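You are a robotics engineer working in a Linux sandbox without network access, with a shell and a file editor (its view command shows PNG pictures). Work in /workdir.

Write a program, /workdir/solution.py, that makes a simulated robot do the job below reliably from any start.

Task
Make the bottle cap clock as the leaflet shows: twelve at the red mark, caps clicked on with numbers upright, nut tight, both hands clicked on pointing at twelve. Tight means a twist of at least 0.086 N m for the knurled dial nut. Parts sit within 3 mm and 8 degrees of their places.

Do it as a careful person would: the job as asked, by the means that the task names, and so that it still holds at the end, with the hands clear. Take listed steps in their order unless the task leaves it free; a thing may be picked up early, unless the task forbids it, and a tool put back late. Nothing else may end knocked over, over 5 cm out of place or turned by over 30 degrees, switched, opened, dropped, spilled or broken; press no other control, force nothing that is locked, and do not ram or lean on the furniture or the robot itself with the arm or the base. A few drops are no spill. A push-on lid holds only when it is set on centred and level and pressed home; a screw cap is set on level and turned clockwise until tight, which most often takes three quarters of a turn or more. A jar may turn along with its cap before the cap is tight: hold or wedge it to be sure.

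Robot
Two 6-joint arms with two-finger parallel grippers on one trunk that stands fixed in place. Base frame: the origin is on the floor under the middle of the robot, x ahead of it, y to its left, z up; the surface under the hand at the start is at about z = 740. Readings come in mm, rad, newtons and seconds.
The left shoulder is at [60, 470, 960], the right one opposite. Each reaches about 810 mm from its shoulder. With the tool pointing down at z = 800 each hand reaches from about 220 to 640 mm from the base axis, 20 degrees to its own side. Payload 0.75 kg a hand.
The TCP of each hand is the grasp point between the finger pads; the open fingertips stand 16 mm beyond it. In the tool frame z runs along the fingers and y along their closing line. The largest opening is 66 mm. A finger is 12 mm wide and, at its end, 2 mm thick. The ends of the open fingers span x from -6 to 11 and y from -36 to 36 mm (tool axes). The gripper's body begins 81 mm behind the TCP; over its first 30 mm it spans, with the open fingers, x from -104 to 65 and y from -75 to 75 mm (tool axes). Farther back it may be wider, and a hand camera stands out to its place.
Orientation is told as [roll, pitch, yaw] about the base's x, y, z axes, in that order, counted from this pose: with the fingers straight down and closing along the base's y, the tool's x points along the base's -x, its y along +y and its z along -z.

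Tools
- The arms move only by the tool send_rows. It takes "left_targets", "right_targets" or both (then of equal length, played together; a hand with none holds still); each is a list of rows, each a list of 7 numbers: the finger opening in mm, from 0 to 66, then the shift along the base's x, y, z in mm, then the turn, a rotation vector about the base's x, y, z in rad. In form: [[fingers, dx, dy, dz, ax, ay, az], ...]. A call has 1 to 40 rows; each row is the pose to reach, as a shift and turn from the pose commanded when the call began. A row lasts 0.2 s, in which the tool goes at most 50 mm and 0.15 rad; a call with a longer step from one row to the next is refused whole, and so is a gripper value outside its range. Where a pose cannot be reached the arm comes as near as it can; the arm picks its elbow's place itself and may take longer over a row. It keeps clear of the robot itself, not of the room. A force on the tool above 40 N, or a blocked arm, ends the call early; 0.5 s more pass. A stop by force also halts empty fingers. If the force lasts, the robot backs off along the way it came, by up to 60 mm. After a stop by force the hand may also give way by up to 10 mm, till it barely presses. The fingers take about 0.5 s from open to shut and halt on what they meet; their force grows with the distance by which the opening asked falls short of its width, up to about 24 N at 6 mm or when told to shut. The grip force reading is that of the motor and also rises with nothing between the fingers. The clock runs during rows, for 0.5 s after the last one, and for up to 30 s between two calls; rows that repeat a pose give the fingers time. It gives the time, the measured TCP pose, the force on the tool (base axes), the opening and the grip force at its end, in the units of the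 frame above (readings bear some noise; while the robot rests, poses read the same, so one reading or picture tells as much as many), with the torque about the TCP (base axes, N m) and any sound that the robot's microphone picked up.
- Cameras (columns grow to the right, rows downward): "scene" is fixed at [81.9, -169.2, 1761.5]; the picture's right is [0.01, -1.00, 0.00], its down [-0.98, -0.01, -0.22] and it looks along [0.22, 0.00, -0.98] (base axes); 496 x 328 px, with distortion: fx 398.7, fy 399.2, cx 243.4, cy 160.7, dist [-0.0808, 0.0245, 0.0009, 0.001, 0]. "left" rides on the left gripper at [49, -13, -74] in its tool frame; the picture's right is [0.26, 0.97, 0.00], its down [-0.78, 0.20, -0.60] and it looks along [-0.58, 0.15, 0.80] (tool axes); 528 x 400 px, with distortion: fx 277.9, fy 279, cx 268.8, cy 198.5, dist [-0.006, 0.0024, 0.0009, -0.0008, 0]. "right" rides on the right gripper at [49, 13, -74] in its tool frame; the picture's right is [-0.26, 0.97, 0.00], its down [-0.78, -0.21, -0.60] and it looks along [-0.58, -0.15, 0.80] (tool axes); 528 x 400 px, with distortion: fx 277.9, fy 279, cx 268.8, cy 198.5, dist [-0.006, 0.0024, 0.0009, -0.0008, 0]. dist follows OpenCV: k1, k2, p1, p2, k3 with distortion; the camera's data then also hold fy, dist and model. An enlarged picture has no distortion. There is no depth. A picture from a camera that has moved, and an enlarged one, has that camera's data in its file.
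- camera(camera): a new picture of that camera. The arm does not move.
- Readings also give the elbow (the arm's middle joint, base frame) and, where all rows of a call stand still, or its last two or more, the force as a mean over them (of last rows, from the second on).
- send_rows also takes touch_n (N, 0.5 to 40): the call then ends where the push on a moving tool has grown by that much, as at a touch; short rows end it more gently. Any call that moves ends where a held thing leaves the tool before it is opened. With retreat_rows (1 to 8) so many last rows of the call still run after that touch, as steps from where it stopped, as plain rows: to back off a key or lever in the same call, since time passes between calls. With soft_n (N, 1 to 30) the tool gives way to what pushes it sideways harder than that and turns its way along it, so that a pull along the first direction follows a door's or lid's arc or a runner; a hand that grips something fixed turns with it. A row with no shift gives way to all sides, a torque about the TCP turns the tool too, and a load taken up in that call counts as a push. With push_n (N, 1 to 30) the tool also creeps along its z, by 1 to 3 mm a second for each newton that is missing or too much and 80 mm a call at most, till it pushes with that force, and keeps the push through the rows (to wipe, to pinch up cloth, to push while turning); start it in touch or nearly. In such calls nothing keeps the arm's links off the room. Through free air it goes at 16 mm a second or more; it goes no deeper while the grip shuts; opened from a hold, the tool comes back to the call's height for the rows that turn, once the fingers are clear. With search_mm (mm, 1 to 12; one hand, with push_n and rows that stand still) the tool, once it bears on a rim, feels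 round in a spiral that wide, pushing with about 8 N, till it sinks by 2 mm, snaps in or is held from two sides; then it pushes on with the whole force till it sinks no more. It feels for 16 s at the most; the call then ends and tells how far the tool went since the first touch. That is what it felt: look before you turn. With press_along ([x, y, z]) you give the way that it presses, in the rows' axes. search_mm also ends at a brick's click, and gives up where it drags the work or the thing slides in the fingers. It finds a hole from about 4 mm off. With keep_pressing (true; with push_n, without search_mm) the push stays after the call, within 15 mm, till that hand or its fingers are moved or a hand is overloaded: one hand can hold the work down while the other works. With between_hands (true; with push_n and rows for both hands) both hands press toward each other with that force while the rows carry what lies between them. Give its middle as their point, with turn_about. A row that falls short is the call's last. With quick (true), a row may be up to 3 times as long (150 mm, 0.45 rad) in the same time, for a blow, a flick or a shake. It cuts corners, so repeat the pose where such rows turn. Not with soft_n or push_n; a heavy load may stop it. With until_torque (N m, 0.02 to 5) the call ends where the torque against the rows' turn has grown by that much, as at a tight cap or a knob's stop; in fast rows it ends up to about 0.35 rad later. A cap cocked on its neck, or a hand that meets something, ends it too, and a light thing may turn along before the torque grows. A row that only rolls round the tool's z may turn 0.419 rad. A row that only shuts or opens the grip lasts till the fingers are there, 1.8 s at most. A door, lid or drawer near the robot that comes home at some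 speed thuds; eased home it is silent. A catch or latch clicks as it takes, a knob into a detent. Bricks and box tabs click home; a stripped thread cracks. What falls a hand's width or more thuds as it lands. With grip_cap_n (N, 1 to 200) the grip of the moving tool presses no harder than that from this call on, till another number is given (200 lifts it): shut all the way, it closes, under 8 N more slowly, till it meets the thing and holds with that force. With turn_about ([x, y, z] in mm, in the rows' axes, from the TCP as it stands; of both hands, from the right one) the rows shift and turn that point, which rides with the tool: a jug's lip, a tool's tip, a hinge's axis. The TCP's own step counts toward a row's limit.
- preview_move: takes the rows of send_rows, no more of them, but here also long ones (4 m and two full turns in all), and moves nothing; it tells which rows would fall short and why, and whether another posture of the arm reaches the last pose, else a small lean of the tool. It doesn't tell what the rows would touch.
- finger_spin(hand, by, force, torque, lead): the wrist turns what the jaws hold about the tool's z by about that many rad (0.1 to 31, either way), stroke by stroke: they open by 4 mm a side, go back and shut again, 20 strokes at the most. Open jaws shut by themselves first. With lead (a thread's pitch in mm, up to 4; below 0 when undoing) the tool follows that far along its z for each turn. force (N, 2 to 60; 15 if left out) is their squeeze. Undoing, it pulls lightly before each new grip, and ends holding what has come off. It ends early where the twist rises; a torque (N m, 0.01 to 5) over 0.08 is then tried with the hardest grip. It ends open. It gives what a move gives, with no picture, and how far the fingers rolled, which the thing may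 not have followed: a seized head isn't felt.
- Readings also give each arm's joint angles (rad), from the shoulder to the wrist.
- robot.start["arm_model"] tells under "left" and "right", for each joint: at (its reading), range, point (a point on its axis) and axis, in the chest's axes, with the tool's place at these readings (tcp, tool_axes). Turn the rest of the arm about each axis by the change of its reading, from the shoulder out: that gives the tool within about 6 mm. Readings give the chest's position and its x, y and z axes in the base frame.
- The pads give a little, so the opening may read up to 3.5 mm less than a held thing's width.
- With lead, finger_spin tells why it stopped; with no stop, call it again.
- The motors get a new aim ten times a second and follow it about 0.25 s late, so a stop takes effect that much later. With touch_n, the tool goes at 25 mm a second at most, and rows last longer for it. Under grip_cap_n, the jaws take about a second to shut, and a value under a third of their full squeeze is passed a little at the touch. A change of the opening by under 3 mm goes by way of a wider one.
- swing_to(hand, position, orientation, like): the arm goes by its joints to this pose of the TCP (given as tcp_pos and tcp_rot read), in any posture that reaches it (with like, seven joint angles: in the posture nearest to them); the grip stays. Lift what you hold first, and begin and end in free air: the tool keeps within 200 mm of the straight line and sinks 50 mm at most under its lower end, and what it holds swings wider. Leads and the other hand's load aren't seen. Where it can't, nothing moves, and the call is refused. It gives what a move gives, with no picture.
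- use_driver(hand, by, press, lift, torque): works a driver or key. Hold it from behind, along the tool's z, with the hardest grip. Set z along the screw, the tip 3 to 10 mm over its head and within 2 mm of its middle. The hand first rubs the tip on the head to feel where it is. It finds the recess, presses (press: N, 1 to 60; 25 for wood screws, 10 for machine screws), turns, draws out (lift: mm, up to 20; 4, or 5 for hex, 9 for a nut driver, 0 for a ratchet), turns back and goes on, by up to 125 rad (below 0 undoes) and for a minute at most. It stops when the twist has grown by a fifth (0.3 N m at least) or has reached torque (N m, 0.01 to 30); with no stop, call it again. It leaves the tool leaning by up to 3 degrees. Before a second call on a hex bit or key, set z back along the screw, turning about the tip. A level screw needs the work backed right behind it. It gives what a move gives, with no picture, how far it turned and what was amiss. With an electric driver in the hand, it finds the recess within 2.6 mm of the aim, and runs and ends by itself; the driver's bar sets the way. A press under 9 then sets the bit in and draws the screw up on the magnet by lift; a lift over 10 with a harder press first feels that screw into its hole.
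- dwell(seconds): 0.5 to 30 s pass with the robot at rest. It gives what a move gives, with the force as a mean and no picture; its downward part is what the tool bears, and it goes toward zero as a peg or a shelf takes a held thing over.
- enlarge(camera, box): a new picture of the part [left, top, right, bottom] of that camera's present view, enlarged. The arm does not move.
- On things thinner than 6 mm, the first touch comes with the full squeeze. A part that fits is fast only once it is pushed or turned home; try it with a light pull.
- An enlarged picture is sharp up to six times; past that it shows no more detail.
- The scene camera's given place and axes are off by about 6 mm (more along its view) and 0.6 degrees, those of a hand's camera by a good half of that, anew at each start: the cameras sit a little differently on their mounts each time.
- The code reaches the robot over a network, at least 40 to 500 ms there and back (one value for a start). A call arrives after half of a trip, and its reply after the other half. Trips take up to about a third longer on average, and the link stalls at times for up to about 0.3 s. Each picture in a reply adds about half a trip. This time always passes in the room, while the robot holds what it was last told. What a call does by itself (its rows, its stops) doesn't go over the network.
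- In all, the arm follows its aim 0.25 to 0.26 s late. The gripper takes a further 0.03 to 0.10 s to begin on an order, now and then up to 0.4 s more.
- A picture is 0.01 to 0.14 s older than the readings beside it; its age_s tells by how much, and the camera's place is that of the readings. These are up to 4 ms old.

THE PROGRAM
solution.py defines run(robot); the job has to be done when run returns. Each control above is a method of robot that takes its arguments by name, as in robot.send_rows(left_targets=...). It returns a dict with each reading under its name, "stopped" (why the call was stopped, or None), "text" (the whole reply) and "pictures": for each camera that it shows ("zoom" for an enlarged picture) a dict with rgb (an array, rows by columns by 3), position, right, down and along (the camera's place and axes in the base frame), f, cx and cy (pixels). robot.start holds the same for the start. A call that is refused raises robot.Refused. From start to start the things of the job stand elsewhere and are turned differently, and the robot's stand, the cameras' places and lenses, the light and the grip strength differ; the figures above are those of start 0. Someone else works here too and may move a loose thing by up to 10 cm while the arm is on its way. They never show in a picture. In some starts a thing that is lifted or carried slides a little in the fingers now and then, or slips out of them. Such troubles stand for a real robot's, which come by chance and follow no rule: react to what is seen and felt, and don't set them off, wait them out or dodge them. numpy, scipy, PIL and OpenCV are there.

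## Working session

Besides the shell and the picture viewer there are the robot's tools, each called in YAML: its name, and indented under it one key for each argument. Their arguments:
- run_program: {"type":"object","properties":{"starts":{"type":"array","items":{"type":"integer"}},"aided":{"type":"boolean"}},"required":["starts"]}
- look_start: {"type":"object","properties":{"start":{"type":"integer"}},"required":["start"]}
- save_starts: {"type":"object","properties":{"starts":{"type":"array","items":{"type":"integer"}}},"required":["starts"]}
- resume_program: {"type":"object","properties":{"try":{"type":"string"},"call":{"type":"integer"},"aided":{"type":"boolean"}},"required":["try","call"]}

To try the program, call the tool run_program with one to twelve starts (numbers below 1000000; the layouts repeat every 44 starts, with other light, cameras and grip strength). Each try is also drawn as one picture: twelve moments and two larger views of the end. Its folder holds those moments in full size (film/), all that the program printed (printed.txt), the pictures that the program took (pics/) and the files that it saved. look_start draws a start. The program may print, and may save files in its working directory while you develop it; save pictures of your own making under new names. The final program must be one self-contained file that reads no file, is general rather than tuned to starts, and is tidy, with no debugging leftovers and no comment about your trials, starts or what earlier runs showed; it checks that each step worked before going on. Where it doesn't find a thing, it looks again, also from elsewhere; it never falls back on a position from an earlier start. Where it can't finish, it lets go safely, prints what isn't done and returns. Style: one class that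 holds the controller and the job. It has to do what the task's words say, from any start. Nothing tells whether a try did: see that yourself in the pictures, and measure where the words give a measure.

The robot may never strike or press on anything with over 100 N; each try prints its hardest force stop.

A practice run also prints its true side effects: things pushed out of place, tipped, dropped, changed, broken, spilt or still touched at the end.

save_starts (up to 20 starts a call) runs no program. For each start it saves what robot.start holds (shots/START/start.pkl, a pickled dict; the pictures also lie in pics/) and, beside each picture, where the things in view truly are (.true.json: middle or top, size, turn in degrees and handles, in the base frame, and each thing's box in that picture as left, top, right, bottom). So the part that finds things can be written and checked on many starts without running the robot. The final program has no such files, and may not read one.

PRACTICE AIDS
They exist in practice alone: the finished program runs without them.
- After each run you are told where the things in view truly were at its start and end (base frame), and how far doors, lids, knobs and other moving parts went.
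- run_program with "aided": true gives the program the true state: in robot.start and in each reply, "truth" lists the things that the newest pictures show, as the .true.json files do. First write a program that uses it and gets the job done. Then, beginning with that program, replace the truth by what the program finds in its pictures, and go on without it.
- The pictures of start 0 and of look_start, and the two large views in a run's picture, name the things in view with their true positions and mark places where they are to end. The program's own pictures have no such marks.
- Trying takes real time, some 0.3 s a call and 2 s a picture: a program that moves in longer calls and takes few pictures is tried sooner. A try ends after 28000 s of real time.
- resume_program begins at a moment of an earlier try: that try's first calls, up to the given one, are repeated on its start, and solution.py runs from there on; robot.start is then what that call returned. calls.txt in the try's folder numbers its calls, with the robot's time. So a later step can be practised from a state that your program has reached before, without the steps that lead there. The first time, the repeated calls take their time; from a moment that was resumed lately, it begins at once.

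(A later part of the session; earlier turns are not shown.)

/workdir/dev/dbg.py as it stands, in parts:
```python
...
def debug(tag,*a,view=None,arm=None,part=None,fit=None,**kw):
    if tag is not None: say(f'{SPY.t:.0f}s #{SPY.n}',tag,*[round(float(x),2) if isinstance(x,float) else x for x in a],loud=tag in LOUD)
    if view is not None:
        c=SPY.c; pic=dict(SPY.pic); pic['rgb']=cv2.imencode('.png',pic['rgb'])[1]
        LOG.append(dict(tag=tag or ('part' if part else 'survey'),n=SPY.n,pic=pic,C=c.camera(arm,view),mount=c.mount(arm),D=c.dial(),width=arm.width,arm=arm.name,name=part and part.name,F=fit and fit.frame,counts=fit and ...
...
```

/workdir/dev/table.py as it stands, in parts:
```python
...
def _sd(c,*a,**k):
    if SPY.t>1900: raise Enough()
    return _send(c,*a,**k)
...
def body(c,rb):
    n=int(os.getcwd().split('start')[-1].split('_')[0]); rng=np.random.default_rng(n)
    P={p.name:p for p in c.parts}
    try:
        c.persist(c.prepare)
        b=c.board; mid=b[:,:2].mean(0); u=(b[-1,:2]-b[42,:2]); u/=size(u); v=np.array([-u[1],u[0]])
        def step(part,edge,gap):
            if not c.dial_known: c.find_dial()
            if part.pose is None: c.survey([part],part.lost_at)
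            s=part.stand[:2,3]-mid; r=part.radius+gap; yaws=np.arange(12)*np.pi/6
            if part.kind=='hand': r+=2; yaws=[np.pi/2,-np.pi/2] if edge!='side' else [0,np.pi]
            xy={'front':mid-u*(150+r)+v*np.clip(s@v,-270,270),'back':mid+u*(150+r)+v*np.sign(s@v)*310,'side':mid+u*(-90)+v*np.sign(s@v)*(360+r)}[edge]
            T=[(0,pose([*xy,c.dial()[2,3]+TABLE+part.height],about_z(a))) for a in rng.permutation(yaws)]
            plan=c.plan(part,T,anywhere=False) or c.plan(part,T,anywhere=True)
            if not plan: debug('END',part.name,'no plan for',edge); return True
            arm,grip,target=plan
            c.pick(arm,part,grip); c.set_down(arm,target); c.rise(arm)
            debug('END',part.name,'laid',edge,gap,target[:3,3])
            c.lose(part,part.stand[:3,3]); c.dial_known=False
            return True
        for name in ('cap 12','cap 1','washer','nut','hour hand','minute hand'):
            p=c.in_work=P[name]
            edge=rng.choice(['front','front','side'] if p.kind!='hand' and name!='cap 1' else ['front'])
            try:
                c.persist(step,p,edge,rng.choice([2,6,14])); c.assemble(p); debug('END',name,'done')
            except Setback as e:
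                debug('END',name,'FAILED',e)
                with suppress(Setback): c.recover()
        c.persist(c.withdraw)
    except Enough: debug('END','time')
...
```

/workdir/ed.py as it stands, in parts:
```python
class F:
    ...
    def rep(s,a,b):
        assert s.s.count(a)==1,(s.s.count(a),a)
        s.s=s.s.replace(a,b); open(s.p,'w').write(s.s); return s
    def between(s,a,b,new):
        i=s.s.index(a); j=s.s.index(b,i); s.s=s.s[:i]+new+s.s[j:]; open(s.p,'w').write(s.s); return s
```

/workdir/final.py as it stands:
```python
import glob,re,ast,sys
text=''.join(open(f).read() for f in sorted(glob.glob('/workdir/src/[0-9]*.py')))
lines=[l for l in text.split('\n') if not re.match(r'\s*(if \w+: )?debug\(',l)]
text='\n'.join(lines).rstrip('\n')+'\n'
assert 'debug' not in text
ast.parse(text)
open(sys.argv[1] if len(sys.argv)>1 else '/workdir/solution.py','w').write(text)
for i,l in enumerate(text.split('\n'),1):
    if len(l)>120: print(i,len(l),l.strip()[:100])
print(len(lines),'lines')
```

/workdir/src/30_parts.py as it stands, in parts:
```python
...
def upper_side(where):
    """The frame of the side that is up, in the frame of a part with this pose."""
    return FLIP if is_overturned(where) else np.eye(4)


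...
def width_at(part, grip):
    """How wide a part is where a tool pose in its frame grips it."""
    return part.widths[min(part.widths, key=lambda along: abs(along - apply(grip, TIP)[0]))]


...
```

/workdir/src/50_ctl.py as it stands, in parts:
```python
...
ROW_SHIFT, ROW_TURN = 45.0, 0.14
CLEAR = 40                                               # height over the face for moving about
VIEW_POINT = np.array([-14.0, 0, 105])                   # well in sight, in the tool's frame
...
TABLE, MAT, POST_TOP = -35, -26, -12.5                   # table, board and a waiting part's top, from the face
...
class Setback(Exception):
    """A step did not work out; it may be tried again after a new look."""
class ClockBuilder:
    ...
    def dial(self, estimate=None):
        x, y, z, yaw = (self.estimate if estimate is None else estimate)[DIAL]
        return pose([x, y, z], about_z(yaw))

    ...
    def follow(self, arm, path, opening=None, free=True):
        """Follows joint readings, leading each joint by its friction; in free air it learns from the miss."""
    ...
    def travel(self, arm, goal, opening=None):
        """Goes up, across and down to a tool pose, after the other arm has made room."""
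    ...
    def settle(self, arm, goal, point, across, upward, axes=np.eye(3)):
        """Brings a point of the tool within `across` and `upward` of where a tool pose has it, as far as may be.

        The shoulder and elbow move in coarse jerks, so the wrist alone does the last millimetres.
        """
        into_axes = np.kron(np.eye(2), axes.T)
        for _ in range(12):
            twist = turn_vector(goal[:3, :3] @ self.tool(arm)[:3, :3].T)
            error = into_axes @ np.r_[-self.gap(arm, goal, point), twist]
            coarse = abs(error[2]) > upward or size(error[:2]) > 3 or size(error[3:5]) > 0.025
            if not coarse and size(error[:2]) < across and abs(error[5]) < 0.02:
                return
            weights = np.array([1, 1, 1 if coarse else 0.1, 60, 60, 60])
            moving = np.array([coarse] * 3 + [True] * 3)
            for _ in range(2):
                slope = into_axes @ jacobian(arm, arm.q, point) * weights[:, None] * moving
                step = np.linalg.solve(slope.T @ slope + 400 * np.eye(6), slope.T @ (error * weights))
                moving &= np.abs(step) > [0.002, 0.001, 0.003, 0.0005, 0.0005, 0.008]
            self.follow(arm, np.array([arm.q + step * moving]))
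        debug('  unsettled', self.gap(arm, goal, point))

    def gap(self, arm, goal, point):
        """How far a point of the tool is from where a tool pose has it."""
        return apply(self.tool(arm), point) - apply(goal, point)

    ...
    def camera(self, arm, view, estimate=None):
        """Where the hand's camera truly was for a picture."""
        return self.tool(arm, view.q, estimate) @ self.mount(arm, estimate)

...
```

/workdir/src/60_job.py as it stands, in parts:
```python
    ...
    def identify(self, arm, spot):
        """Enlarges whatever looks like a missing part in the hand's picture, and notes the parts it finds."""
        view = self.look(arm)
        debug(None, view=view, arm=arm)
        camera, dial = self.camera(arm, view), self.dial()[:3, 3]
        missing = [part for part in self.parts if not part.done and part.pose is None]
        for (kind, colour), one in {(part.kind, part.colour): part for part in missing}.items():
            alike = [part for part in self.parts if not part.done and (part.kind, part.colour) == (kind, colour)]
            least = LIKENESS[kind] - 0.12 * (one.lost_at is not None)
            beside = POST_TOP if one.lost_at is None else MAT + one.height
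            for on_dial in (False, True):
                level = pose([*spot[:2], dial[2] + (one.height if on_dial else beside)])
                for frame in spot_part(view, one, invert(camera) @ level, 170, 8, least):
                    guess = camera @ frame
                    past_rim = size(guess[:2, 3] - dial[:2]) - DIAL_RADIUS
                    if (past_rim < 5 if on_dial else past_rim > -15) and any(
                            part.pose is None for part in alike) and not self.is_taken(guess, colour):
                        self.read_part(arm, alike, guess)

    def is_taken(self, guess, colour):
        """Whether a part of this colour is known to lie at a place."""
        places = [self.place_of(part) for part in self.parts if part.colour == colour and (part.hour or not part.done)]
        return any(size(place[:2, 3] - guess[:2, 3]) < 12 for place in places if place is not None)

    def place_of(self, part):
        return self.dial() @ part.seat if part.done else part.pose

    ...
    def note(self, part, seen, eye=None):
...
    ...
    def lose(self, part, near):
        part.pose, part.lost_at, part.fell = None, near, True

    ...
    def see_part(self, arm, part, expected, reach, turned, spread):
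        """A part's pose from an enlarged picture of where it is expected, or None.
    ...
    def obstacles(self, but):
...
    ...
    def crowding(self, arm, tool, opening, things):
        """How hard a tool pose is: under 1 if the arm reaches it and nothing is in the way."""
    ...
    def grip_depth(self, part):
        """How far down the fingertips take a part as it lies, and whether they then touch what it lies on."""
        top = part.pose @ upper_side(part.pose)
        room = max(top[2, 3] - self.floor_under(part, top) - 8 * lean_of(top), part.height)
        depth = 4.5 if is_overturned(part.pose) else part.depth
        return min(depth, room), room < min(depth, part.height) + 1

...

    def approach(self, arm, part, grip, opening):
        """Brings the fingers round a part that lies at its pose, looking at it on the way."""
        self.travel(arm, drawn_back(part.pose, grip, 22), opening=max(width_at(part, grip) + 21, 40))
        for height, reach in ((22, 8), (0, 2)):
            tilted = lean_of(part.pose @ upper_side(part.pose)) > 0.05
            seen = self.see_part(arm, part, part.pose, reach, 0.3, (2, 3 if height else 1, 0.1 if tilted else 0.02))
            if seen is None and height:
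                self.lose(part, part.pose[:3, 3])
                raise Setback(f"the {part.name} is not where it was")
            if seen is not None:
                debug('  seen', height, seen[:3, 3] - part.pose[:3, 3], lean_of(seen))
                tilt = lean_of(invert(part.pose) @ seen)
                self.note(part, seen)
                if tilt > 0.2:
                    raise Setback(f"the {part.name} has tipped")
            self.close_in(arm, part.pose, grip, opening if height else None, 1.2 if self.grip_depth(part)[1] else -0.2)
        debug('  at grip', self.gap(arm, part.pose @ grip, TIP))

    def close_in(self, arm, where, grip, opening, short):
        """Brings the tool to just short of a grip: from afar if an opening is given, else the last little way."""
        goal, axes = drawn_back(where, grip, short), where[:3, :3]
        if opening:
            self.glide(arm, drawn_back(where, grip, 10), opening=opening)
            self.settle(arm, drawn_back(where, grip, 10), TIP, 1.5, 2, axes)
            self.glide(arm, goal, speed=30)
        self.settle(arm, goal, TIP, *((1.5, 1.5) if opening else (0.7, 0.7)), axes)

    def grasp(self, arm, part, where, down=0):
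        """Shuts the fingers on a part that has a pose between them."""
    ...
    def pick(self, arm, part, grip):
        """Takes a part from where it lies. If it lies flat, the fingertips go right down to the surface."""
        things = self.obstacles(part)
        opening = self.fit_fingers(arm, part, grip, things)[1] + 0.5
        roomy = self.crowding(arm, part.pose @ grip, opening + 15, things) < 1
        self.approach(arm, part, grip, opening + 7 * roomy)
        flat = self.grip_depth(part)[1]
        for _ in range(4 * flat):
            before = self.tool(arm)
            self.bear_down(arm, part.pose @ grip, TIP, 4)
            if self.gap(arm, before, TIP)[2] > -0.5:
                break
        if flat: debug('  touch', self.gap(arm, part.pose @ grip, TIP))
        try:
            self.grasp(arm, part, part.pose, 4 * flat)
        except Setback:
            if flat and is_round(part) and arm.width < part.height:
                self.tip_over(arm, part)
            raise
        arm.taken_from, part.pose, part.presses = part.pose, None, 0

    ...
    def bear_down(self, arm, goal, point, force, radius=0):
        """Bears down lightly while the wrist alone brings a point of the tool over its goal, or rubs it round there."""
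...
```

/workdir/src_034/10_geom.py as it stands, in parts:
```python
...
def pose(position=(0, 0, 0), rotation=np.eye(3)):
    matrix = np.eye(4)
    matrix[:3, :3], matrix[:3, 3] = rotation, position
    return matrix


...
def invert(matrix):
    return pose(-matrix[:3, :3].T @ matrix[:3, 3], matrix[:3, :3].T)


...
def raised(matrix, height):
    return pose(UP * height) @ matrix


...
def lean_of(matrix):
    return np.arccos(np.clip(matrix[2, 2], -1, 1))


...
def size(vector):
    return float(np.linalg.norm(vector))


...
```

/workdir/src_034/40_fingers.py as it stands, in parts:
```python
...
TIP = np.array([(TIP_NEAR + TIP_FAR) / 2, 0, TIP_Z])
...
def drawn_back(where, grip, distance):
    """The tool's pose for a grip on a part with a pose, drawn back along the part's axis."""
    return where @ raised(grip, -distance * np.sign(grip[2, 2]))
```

```bash
cd /workdir && python - <<'E'
from ed import F
F('50_ctl.py').rep('''            self.follow(arm, np.array([arm.q + step * moving]))
''','''            self.follow(arm, np.array([arm.q + step * moving]))
            if self.reply[f"{arm.name}_contact_force"][2] > HELD_UP:
                debug('  held up')
                return
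''').rep('''CLEAR = 40   ''','''HELD_UP = 14                                             # N that tell of something under the fingers
CLEAR = 40   ''')
F('60_job.py').between('''    def approach(self''','''    def close_in(''','''    def approach(self, arm, part, grip, opening):
        """Brings the fingers round a part that lies at its pose, looking at it on the way.

        Gives its pose for this arm, which is lower than the noted one if the close pictures show it so.
        """
        self.travel(arm, drawn_back(part.pose, grip, 22), opening=max(width_at(part, grip) + 21, 40))
        where = part.pose
        for height, reach in ((22, 8), (0, 2)):
            tilted = lean_of(part.pose @ upper_side(part.pose)) > 0.05
            seen = self.see_part(arm, part, part.pose, reach, 0.3, (2, 3 if height else 1, 0.1 if tilted else 0.02))
            if seen is None and height:
                self.lose(part, part.pose[:3, 3])
                raise Setback(f"the {part.name} is not where it was")
            if seen is not None:
                debug('  seen', height, seen[:3, 3] - part.pose[:3, 3], lean_of(seen))
                change = invert(part.pose) @ seen
                self.note(part, seen)
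                where = raised(part.pose, np.clip(seen[2, 3] - part.pose[2, 3], -4, 0))
                if lean_of(change) > 0.2 or part.fell and size(change[:2, 3]) > 2 and self.crowding(
                        arm, part.pose @ grip, opening, self.obstacles(part)) > 1.3:
                    raise Setback(f"the {part.name} lies otherwise than it seemed")
            self.close_in(arm, where, grip, opening if height else None, 1.2 if self.grip_depth(part)[1] else -0.2)
        debug('  at grip', self.gap(arm, where @ grip, TIP))
        return where

''').rep('''        self.approach(arm, part, grip, opening + 7 * roomy)
''','''        where = self.approach(arm, part, grip, opening + 7 * roomy)
''').rep('''            self.bear_down(arm, part.pose @ grip, TIP, 4)
''','''            self.bear_down(arm, where @ grip, TIP, 4)
''').rep('''self.gap(arm, part.pose @ grip, TIP))
        try:
            self.grasp(arm, part, part.pose, 4 * flat)''','''self.gap(arm, where @ grip, TIP))
        try:
            self.grasp(arm, part, where, 4 * flat)''').between('''    def is_taken(''','''    def place_of(''','''    def is_taken(self, eye, guess, colour):
        """Whether a part of this colour is known to lie in the line of sight to a place."""
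        sight = guess[:3, 3] - eye
        alike = [part for part in self.parts if part.colour == colour and (part.hour or not part.done)]
        return any(size(np.cross(sight, place[:3, 3] - eye)) < max(part.radius, 12) * size(sight)
                   for part in alike if (place := self.place_of(part)) is not None)

''').rep('not self.is_taken(guess, colour)','not self.is_taken(camera[:3, 3], guess, colour)')
E
python - <<'E'
s=open('/workdir/dev/table.py').read()
s=s.replace('SPY.t>1900','SPY.t>1150').replace("('cap 12','cap 1','washer','nut','hour hand','minute hand')","('cap 12','washer','cap 1','cap 2','nut','hour hand')")
s=s.replace("edge=rng.choice(['front','front','side'] if p.kind!='hand' and name!='cap 1' else ['front'])","edge='front' if p.hour else 'mat'")
s=s.replace("'side':mid","'mat':mid-u*115+v*np.sign(s@v)*rng.uniform(200,270),'side':mid").replace("c.dial()[2,3]+TABLE+part.height","c.dial()[2,3]+(MAT if edge=='mat' else TABLE)+part.height")
open('/workdir/dev/table2.py','w').write(s)
E
./mk.sh dev/dbg.py dev/table2.py
```

```text
(no output)
```

run_program:
  starts: [353,1,47,57,91]
  aided: true

```text
start 353: the program ran to its end; ended at 1152 s after 696 calls; force stops 0; side effects: clock nut is still touched; picture: runs/036_start353/film.png
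truly, at the start (base frame, mm): clock dial middle [480.0, -110.0, 773.0], turned -90.0 degrees; brass washer middle [458.0, 194.0, 758.0], turned 90.0 degrees; number one cap middle [476.0, -282.0, 760.0], turned -70.0 degrees; number two cap middle [544.0, 62.0, 760.0], turned -125.0 degrees; number three cap middle [476.0, -347.0, 760.0], turned -82.0 degrees; number four cap middle [404.0, 61.0, 760.0], turned -35.0 degrees; number five cap middle [544.0, 127.0, 760.0], turned -105.0 degrees; number six cap middle [546.0, -282.0, 760.0], turned -60.0 degrees; number seven cap middle [404.0, 126.0, 760.0], turned -150.0 degrees; number eight cap middle [546.0, -347.0, 760.0], turned -78.0 degrees; number nine cap middle [474.0, 61.0, 760.0], turned -115.0 degrees; number ten cap middle [406.0, -283.0, 760.0], turned -50.0 degrees; number eleven cap middle [406.0, -348.0, 760.0], turned -98.0 degrees; number twelve cap middle [474.0, 126.0, 760.0], turned -135.0 degrees; knurled dial nut middle [528.0, 195.0, 758.0], turned 90.0 degrees; hour hand middle [432.0, -416.0, 760.0], turned -90.0 degrees
truly, at the end (base frame, mm): clock dial middle [482.0, -110.0, 773.0], turned -89.0 degrees; brass washer middle [482.0, -110.0, 776.0], turned -5.0 degrees; number one cap middle [565.0, -155.0, 778.0], turned -89.0 degrees; number two cap middle [531.0, -191.0, 778.0], turned -88.0 degrees; number three cap middle [477.0, -347.0, 760.0], turned -82.0 degrees; number four cap middle [404.0, 61.0, 760.0], turned -35.0 degrees; number five cap middle [544.0, 127.0, 760.0], turned -105.0 degrees; number six cap middle [546.0, -282.0, 760.0], turned -60.0 degrees; number seven cap middle [404.0, 126.0, 760.0], turned -150.0 degrees; number nine cap middle [474.0, 62.0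, 760.0], turned -115.0 degrees; number ten cap middle [406.0, -283.0, 760.0], turned -50.0 degrees; number eleven cap middle [407.0, -348.0, 760.0], turned -98.0 degrees; number twelve cap middle [576.0, -108.0, 778.0], turned -88.0 degrees; knurled dial nut middle [482.0, -110.0, 784.0], turned -111.0 degrees; hour hand middle [433.0, -416.0, 760.0], turned -90.0 degrees; clock project board middle [460.0, -111.0, 751.0], turned -90.0 degrees
328s #220 END cap 12 laid front 2 [286.66 129.12 748.92]
519s #319 END cap 12 done
559s #342 END washer laid mat 6 [339.65 112.71 753.61]
661s #402 END washer done
698s #425 END cap 1 laid front 14 [ 281.61 -280.86  749.09]
790s #487 END cap 1 done
835s #514 END cap 2 laid front 2 [287.77  63.41 749.26]
981s #600 END cap 2 done
1021s #623 END nut laid mat 2 [339.12 143.74 758.43]
1152s #696 END time

start 1: the program ran to its end; ended at 1152 s after 580 calls; force stops 0; side effects: clock nut is still touched; picture: runs/036_start1/film.png
truly, at the start (base frame, mm): clock dial middle [480.0, -110.0, 773.0], turned -90.0 degrees; brass washer middle [458.0, 194.0, 758.0], turned 90.0 degrees; number one cap middle [476.0, -282.0, 760.0], turned -70.0 degrees; number two cap middle [544.0, 62.0, 760.0], turned -125.0 degrees; number three cap middle [476.0, -347.0, 760.0], turned -82.0 degrees; number four cap middle [404.0, 61.0, 760.0], turned -35.0 degrees; number five cap middle [544.0, 127.0, 760.0], turned -105.0 degrees; number six cap middle [546.0, -282.0, 760.0], turned -60.0 degrees; number seven cap middle [404.0, 126.0, 760.0], turned -150.0 degrees; number eight cap middle [546.0, -347.0, 760.0], turned -78.0 degrees; number nine cap middle [474.0, 61.0, 760.0], turned -115.0 degrees; number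 ten cap middle [406.0, -283.0, 760.0], turned -50.0 degrees; number eleven cap middle [406.0, -348.0, 760.0], turned -98.0 degrees; number twelve cap middle [474.0, 126.0, 760.0], turned -135.0 degrees; knurled dial nut middle [528.0, 195.0, 758.0], turned 90.0 degrees; hour hand middle [432.0, -416.0, 760.0], turned -90.0 degrees
truly, at the end (base frame, mm): clock dial middle [481.0, -113.0, 773.0], turned -90.0 degrees; brass washer middle [481.0, -112.0, 776.0], turned 81.0 degrees; number one cap middle [563.0, -159.0, 778.0], turned -89.0 degrees; number three cap middle [476.0, -348.0, 760.0], turned -82.0 degrees; number four cap middle [404.0, 61.0, 760.0], turned -35.0 degrees; number five cap middle [544.0, 127.0, 760.0], turned -105.0 degrees; number seven cap middle [404.0, 126.0, 760.0], turned -150.0 degrees; number nine cap middle [474.0, 61.0, 760.0], turned -115.0 degrees; number ten cap middle [406.0, -283.0, 760.0], turned -50.0 degrees; number eleven cap middle [406.0, -348.0, 760.0], turned -98.0 degrees; number twelve cap middle [575.0, -112.0, 778.0], turned -90.0 degrees; knurled dial nut middle [479.0, -115.0, 803.0], turned 91.0 degrees; hour hand middle [432.0, -416.0, 760.0], turned -90.0 degrees; clock project board middle [460.0, -111.0, 751.0], turned -90.0 degrees; clock leaflet middle [733.0, -152.0, 873.0], turned -92.0 degrees
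301s #142 END cap 12 laid front 6 [283.45 128.81 748.45]
Starting afresh, because the cap 12 is not where it was.
543s #258 END cap 12 done
588s #282 END washer laid mat 6 [340.91  94.3  753.25]
693s #334 END washer done
738s #358 END cap 1 laid front 14 [ 284.27 -280.58  748.82]
842s #415 END cap 1 done
893s #441 END cap 2 laid front 2 [288.86  63.46 748.92]
1014s #509 END cap 2 done
1069s #540 END nut laid mat 14 [340.89  95.14 758.11]
1152s #580 END time

start 47: the program ran to its end; ended at 1155 s after 571 calls; force stops 0; side effects: none; picture: runs/036_start47/film.png
truly, at the start (base frame, mm): clock dial middle [520.0, -13.0, 773.0], turned -89.0 degrees; brass washer middle [497.0, 292.0, 758.0], turned 91.0 degrees; number one cap middle [516.0, -185.0, 760.0], turned -69.0 degrees; number two cap middle [583.0, 159.0, 760.0], turned -124.0 degrees; number three cap middle [517.0, -250.0, 760.0], turned -81.0 degrees; number four cap middle [443.0, 158.0, 760.0], turned -34.0 degrees; number five cap middle [582.0, 224.0, 760.0], turned -104.0 degrees; number six cap middle [586.0, -185.0, 760.0], turned -59.0 degrees; number seven cap middle [442.0, 223.0, 760.0], turned -149.0 degrees; number eight cap middle [587.0, -250.0, 760.0], turned -77.0 degrees; number nine cap middle [513.0, 159.0, 760.0], turned -114.0 degrees; number ten cap middle [446.0, -186.0, 760.0], turned -49.0 degrees; number eleven cap middle [447.0, -251.0, 760.0], turned -97.0 degrees; number twelve cap middle [512.0, 224.0, 760.0], turned -134.0 degrees; knurled dial nut middle [567.0, 292.0, 758.0], turned 91.0 degrees; hour hand middle [474.0, -319.0, 760.0], turned -89.0 degrees
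truly, at the end (base frame, mm): clock dial middle [468.0, -7.0, 773.0], turned -88.0 degrees; brass washer middle [468.0, -7.0, 776.0], turned 25.0 degrees; number one cap middle [551.0, -51.0, 778.0], turned -88.0 degrees; number two cap middle [424.0, -9.0, 778.0], turned -88.0 degrees; number three cap middle [517.0, -250.0, 760.0], turned -81.0 degrees; number four cap middle [443.0, 158.0, 760.0], turned -34.0 degrees; number six cap middle [586.0, -185.0, 760.0], turned -59.0 degrees; number seven cap middle [442.0, 223.0, 760.0], turned -149.0 degrees; number eight cap middle [587.0, -250.0, 760.0], turned -77.0 degrees; number nine cap middle [513.0, 159.0, 760.0], turned -114.0 degrees; number ten cap middle [446.0, -186.0, 760.0], turned -49.0 degrees; number eleven cap middle [447.0, -251.0, 760.0], turned -97.0 degrees; hour hand middle [474.0, -319.0, 760.0], turned -89.0 degrees; minute hand middle [580.0, -318.0, 760.0], turned -89.0 degrees; teal t-shirt middle [709.0, -528.0, 776.0], its own corners (two of the hem, then the upper outer ends) [[705.0, -449.0, 745.0], [713.0, -521.0, 745.0], [611.0, -577.0, 745.0], [786.0, -473.0, 745.0]], the middle of its top edge [686.0, -612.0, 749.0], 20% lying open; shirt basket middle [700.0, -525.0, 765.0], turned -180.0 degrees
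283s #136 END cap 12 laid front 2 [322.1  222.76 746.76]
498s #248 END cap 12 done
Starting afresh, because the washer is no longer between the fingers.
591s #292 END washer laid mat 6 [374.67 235.72 751.73]
Starting afresh, because the fingers did not close well on the washer.
Starting afresh, because the washer is not where it was.
764s #377 END washer done
821s #406 END cap 1 laid front 14 [ 314.07 -186.89  747.29]
974s #493 END cap 1 done
1021s #515 END cap 2 laid front 14 [310.73 157.35 747.6 ]
1155s #571 END time

start 57: the program ran to its end; ended at 1156 s after 600 calls; force stops 0; side effects: none; picture: runs/036_start57/film.png
truly, at the start (base frame, mm): clock dial middle [510.0, -24.0, 773.0], turned -89.0 degrees; brass washer middle [487.0, 281.0, 758.0], turned 91.0 degrees; number one cap middle [506.0, -196.0, 760.0], turned -69.0 degrees; number two cap middle [573.0, 148.0, 760.0], turned -124.0 degrees; number three cap middle [507.0, -261.0, 760.0], turned -81.0 degrees; number four cap middle [433.0, 147.0, 760.0], turned -34.0 degrees; number five cap middle [573.0, 213.0, 760.0], turned -104.0 degrees; number six cap middle [576.0, -196.0, 760.0], turned -59.0 degrees; number seven cap middle [433.0, 212.0, 760.0], turned -149.0 degrees; number eight cap middle [577.0, -261.0, 760.0], turned -77.0 degrees; number nine cap middle [503.0, 148.0, 760.0], turned -114.0 degrees; number ten cap middle [436.0, -197.0, 760.0], turned -49.0 degrees; number eleven cap middle [437.0, -262.0, 760.0], turned -97.0 degrees; number twelve cap middle [503.0, 213.0, 760.0], turned -134.0 degrees; knurled dial nut middle [557.0, 281.0, 758.0], turned 91.0 degrees; hour hand middle [463.0, -330.0, 760.0], turned -89.0 degrees
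truly, at the end (base frame, mm): clock dial middle [456.0, -15.0, 773.0], turned -89.0 degrees; number two cap middle [504.0, -96.0, 778.0], turned -89.0 degrees; number three cap middle [507.0, -261.0, 760.0], turned -81.0 degrees; number four cap middle [433.0, 147.0, 760.0], turned -34.0 degrees; number five cap middle [573.0, 213.0, 760.0], turned -104.0 degrees; number six cap middle [576.0, -196.0, 760.0], turned -59.0 degrees; number seven cap middle [433.0, 212.0, 760.0], turned -149.0 degrees; number eight cap middle [577.0, -261.0, 760.0], turned -77.0 degrees; number nine cap middle [503.0, 147.0, 760.0], turned -114.0 degrees; number ten cap middle [436.0, -197.0, 760.0], turned -49.0 degrees; number eleven cap middle [437.0, -262.0, 760.0], turned -97.0 degrees; knurled dial nut middle [372.0, 216.0, 752.0], turned 120.0 degrees; hour hand middle [463.0, -330.0, 760.0], turned -89.0 degrees; minute hand middle [569.0, -329.0, 760.0], turned -89.0 degrees; clock project board middle [490.0, -25.0, 751.0], turned -89.0 degrees; clock leaflet middle [797.0, 14.0, 873.0], turned -95.0 degrees
299s #145 END cap 12 laid front 2 [322.62 210.13 744.41]
529s #257 END cap 12 done
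570s #280 END washer laid mat 2 [375.28 183.82 749.39]
674s #337 END washer done
720s #362 END cap 1 laid front 6 [ 318.02 -202.63  745.19]
854s #441 END cap 1 done
903s #467 END cap 2 laid front 6 [318.52 144.91 745.53]
1079s #565 END cap 2 done
1122s #588 END nut laid mat 6 [375.32 211.83 754.83]
1155s #600 END time

start 91: the program ran to its end; ended at 1152 s after 685 calls; force stops 0; side effects: none; picture: runs/036_start91/film.png
truly, at the start (base frame, mm): clock dial middle [520.0, -13.0, 773.0], turned -89.0 degrees; brass washer middle [497.0, 292.0, 758.0], turned 91.0 degrees; number one cap middle [516.0, -185.0, 760.0], turned -69.0 degrees; number two cap middle [583.0, 159.0, 760.0], turned -124.0 degrees; number three cap middle [517.0, -250.0, 760.0], turned -81.0 degrees; number four cap middle [443.0, 158.0, 760.0], turned -34.0 degrees; number five cap middle [582.0, 224.0, 760.0], turned -104.0 degrees; number seven cap middle [442.0, 223.0, 760.0], turned -149.0 degrees; number eight cap middle [587.0, -250.0, 760.0], turned -77.0 degrees; number nine cap middle [513.0, 159.0, 760.0], turned -114.0 degrees; number ten cap middle [446.0, -186.0, 760.0], turned -49.0 degrees; number eleven cap middle [447.0, -251.0, 760.0], turned -97.0 degrees; number twelve cap middle [512.0, 224.0, 760.0], turned -134.0 degrees; knurled dial nut middle [567.0, 292.0, 758.0], turned 91.0 degrees; hour hand middle [474.0, -319.0, 760.0], turned -89.0 degrees; minute hand middle [580.0, -318.0, 760.0], turned -89.0 degrees
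truly, at the end (base frame, mm): clock dial middle [471.0, -4.0, 773.0], turned -88.0 degrees; brass washer middle [471.0, -3.0, 776.0], turned 7.0 degrees; number one cap middle [554.0, -48.0, 778.0], turned -89.0 degrees; number two cap middle [521.0, -84.0, 778.0], turned -88.0 degrees; number three cap middle [517.0, -251.0, 760.0], turned -82.0 degrees; number five cap middle [583.0, 223.0, 760.0], turned -105.0 degrees; number six cap middle [587.0, -186.0, 760.0], turned -60.0 degrees; number seven cap middle [444.0, 222.0, 760.0], turned -150.0 degrees; number eight cap middle [587.0, -251.0, 760.0], turned -78.0 degrees; number nine cap middle [514.0, 158.0, 760.0], turned -115.0 degrees; number ten cap middle [447.0, -187.0, 760.0], turned -50.0 degrees; number eleven cap middle [448.0, -252.0, 760.0], turned -98.0 degrees; number twelve cap middle [565.0, -1.0, 778.0], turned -87.0 degrees; knurled dial nut middle [471.0, -4.0, 785.0], turned 5.0 degrees; hour hand middle [474.0, -320.0, 760.0], turned -89.0 degrees; minute hand middle [580.0, -319.0, 760.0], turned -90.0 degrees
259s #143 END cap 12 laid front 14 [310.02 223.17 746.19]
447s #259 END cap 12 done
497s #292 END washer laid mat 6 [374.69 226.36 750.89]
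Starting afresh, because the fingers did not close well on the washer.
Starting afresh, because the fingers did not close well on the washer.
676s #391 END washer done
715s #413 END cap 1 laid front 14 [ 315.42 -186.53  746.65]
835s #493 END cap 1 done
886s #525 END cap 2 laid front 6 [318.89 157.66 747.05]
1028s #611 END cap 2 done
1060s #630 END nut laid mat 14 [374.67 227.98 756.27]
1152s #685 END time
```

```bash
cd /workdir && for s in 47 91 57; do echo == $s; awk '/washer laid/{f=1} /washer done/{f=0} f' runs/036_start$s/trace.txt | grep "plan\|seen\|at grip\|felt\|width\|SETB\|held up\|found\|unsettled" | cut -c1-110 | head -34; done; grep -c "held up" runs/036*/trace.txt; awk '/cap 12 done/{f=1} /washer laid/{f=0} f' runs/036_start47/trace.txt | cut -c1-120 | head -14
```

```text
== 47
636s #313 found washer [375.56 233.9  751.74] 0.0
636s #313 plan washer left 0.4 30.0
643s #315   seen 22 [-0.75  0.74  0.66] 0.01
647s #318   seen 0 [-0.68 -0.16  1.13] 0.01
652s #321   at grip [ 0.41 -0.26  1.06]
654s #322    felt 0 [-0.48  0.68 -0.32]
656s #323    felt 0 [-0.25  0.73 -0.43]
657s #324   width 0.0
662s #326 SETBACK the fingers did not close well on the washer
674s #331 plan washer left 0.4 30.0
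685s #334 SETBACK the washer is not where it was
707s #343 found washer [397.21 283.5  751.74] 0.0
707s #343 plan washer left 0.4 45.0
712s #345   seen 22 [-1.96 -0.86  1.09] 0.01
717s #348   seen 0 [-0.26  0.05  1.14] 0.01
722s #351   at grip [ 0.14 -0.29  1.68]
724s #352    felt 0 [-0.3   0.14 -0.11]
725s #353    felt 0 [-0.09 -0.08 -0.2 ]
727s #354   width 13.7
== 91
534s #309 found washer [377.02 222.74 751.13] 0.0
534s #309 plan washer left 0.4 30.0
543s #311   seen 22 [0.36 1.59 0.88] 0.0
546s #314   seen 0 [-0.62  0.02  1.06] 0.01
552s #318   at grip [-0.4  -0.49  0.63]
553s #319    felt 0 [-0.63 -0.29  0.02]
554s #320    felt 0 [-0.54 -0.29 -0.06]
556s #321   width 0.0
559s #323 SETBACK the fingers did not close well on the washer
571s #328 plan washer left 0.4 30.0
581s #331   seen 22 [4.92 6.91 0.22] 0.01
584s #334   seen 0 [-1.14 -0.49  1.29] 0.0
590s #338   at grip [0.29 0.06 1.17]
591s #339    felt 0 [-0.48 -0.6  -0.29]
592s #340    felt 0 [-0.35 -0.6  -0.33]
594s #341   width 0.0
597s #343 SETBACK the fingers did not close well on the washer
609s #348 plan washer left 0.4 30.0
619s #351   seen 22 [ 2.37 -0.85  0.9 ] 0.0
624s #355   seen 0 [-0.36 -0.01  0.91] 0.01
624s #355   at grip [0.11 0.5  1.04]
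626s #356    felt 0 [ 0.64 -0.12  0.01]
627s #357    felt 0 [ 0.79 -0.02 -0.15]
628s #358   width 13.7
654s #378   unsettled [-0.09  0.13  0.13]
671s #386    felt 0.6 [-0.27  1.21  5.35]
== 57
616s #301 found washer [376.96 183.72 749.65] 0.0
616s #301 plan washer left 0.4 15.0
625s #303   seen 22 [-3.07 -1.71 -0.9 ] 0.02
629s #306   seen 0 [-1.28 -0.64  0.03] 0.0
632s #308   at grip [0.01 0.17 1.18]
634s #309    felt 0 [-0.28 -0.04 -1.3 ]
636s #310    felt 0 [-0.28 -0.14 -1.4 ]
637s #311   width 13.8
665s #330   unsettled [-1.04  1.36 -5.69]
runs/036_start1/trace.txt:0
runs/036_start353/trace.txt:0
runs/036_start47/trace.txt:0
runs/036_start57/trace.txt:0
runs/036_start91/trace.txt:0
498s #248 END cap 12 done
509s #252   seen 22 [-0.29  0.4   0.31] 0.0
514s #256   seen 0 [-0.18  0.18 -0.26] 0.0
518s #258   at grip [-0.62  0.29  0.38]
520s #259   width 14.8
527s #261 SETBACK the washer is no longer between the fingers
549s #270 found washer [376.05 199.34 751.73] 0.0
549s #270 survey left [375.22 198.32 776.23] []
556s #272   seen 22 [0.25 0.6  0.85] 0.0
561s #276   seen 0 [-0.02  0.14  0.54] 0.0
561s #276   at grip [0.08 0.43 1.08]
564s #277    felt 0 [-0.01  0.74 -0.56]
565s #278    felt 0 [ 0.06  0.76 -0.61]
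565s #278   touch [ 0.06  0.76 -0.61]
```

```bash
cd /workdir && python final.py && rm -f trace.txt && python -c "import solution; print('ok')" && grep -c "debug\|truth" solution.py; rm -rf src_037 && cp -r src src_037 && cp solution.py sol_037.py; diff sol_034.py sol_037.py | grep '^>' ; python -m pyflakes solution.py 2>/dev/null | head
```

```text
1965 lines
ok
0
> def board_round(posts):
>     """Circles (x, y, radius) that cover the board, from the places of the caps' posts on it."""
>     middle, _, degrees = cv2.minAreaRect(np.float32(posts))
>     board = pose([*middle, 0], about_z(np.radians((degrees + 45) % 90 - 45)))
>     middles = apply(board, list(product(np.linspace(-140, 110, 17), np.linspace(-335, 335, 43), [0])))
>     return np.insert(middles[:, :2], 2, 25, axis=1)
> 
> 
> HELD_UP = 14                                             # N that tell of something under the fingers
> TABLE, MAT, POST_TOP = -35, -26, -12.5                   # table, board and a waiting part's top, from the face
>         self.board = np.array([[*FIRST_LOOK[:2], 1000.0]])
>             if self.reply[f"{arm.name}_contact_force"][2] > HELD_UP:
>                 return
>             beside = POST_TOP if one.lost_at is None else MAT + one.height
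>                 level = pose([*spot[:2], dial[2] + (one.height if on_dial else beside)])
>                             part.pose is None for part in alike) and not self.is_taken(camera[:3, 3], guess, colour):
>     def is_taken(self, eye, guess, colour):
>         """Whether a part of this colour is known to lie in the line of sight to a place."""
>         sight = guess[:3, 3] - eye
>         alike = [part for part in self.parts if part.colour == colour and (part.hour or not part.done)]
>         return any(size(np.cross(sight, place[:3, 3] - eye)) < max(part.radius, 12) * size(sight)
>                    for part in alike if (place := self.place_of(part)) is not None)
>                     and TABLE - 6 < (camera @ fit.frame)[2, 3] - self.dial()[2, 3] < 35]
>         """Notes where a part lies. Off its stand it is taken to rest on the surface below if it nearly does.
>             if room < (10 if eye is not None and gaps.min(initial=0) > -2 else 3):
>         things, highest = self.obstacles(part), max(where[2, 3] + 5, self.dial()[2, 3] + MAT + 1)
>                  & (things[:, 2] > part.radius + 2) & (things[:, 3] < highest))
>         return things[under, 3].max()
>         """The table and what stands on it, as upright cylinders: x, y, radius and top."""
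>         things = [(x, y, 2000, z + TABLE), (x, y, DIAL_RADIUS, z), (x, y, 4, z + 9), (x, y, 1.7, z + 21.5)]
>         return np.vstack([things, np.insert(self.board, 3, z + MAT, axis=1)])
>         """Brings the fingers round a part that lies at its pose, looking at it on the way.
> 
>         Gives its pose for this arm, which is lower than the noted one if the close pictures show it so.
>         """
>         where = part.pose
>                 change = invert(part.pose) @ seen
>                 where = raised(part.pose, np.clip(seen[2, 3] - part.pose[2, 3], -4, 0))
>                 if lean_of(change) > 0.2 or part.fell and size(change[:2, 3]) > 2 and self.crowding(
>                         arm, part.pose @ grip, opening, self.obstacles(part)) > 1.3:
>                     raise Setback(f"the {part.name} lies otherwise than it seemed")
>             self.close_in(arm, where, grip, opening if height else None, 1.2 if self.grip_depth(part)[1] else -0.2)
>         return where
>         where = self.approach(arm, part, grip, opening + 7 * roomy)
>             self.bear_down(arm, where @ grip, TIP, 4)
>             self.grasp(arm, part, where, 4 * flat)
>         posts = [part.pose[:2, 3] for part in self.parts if part.hour and part.pose is not None]
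>         self.nearest_x = self.dial()[0, 3]
>         if len(posts) > 8:
>             self.board, self.nearest_x = board_round(posts), sorted(x for x, _ in posts)[2] + 8
```

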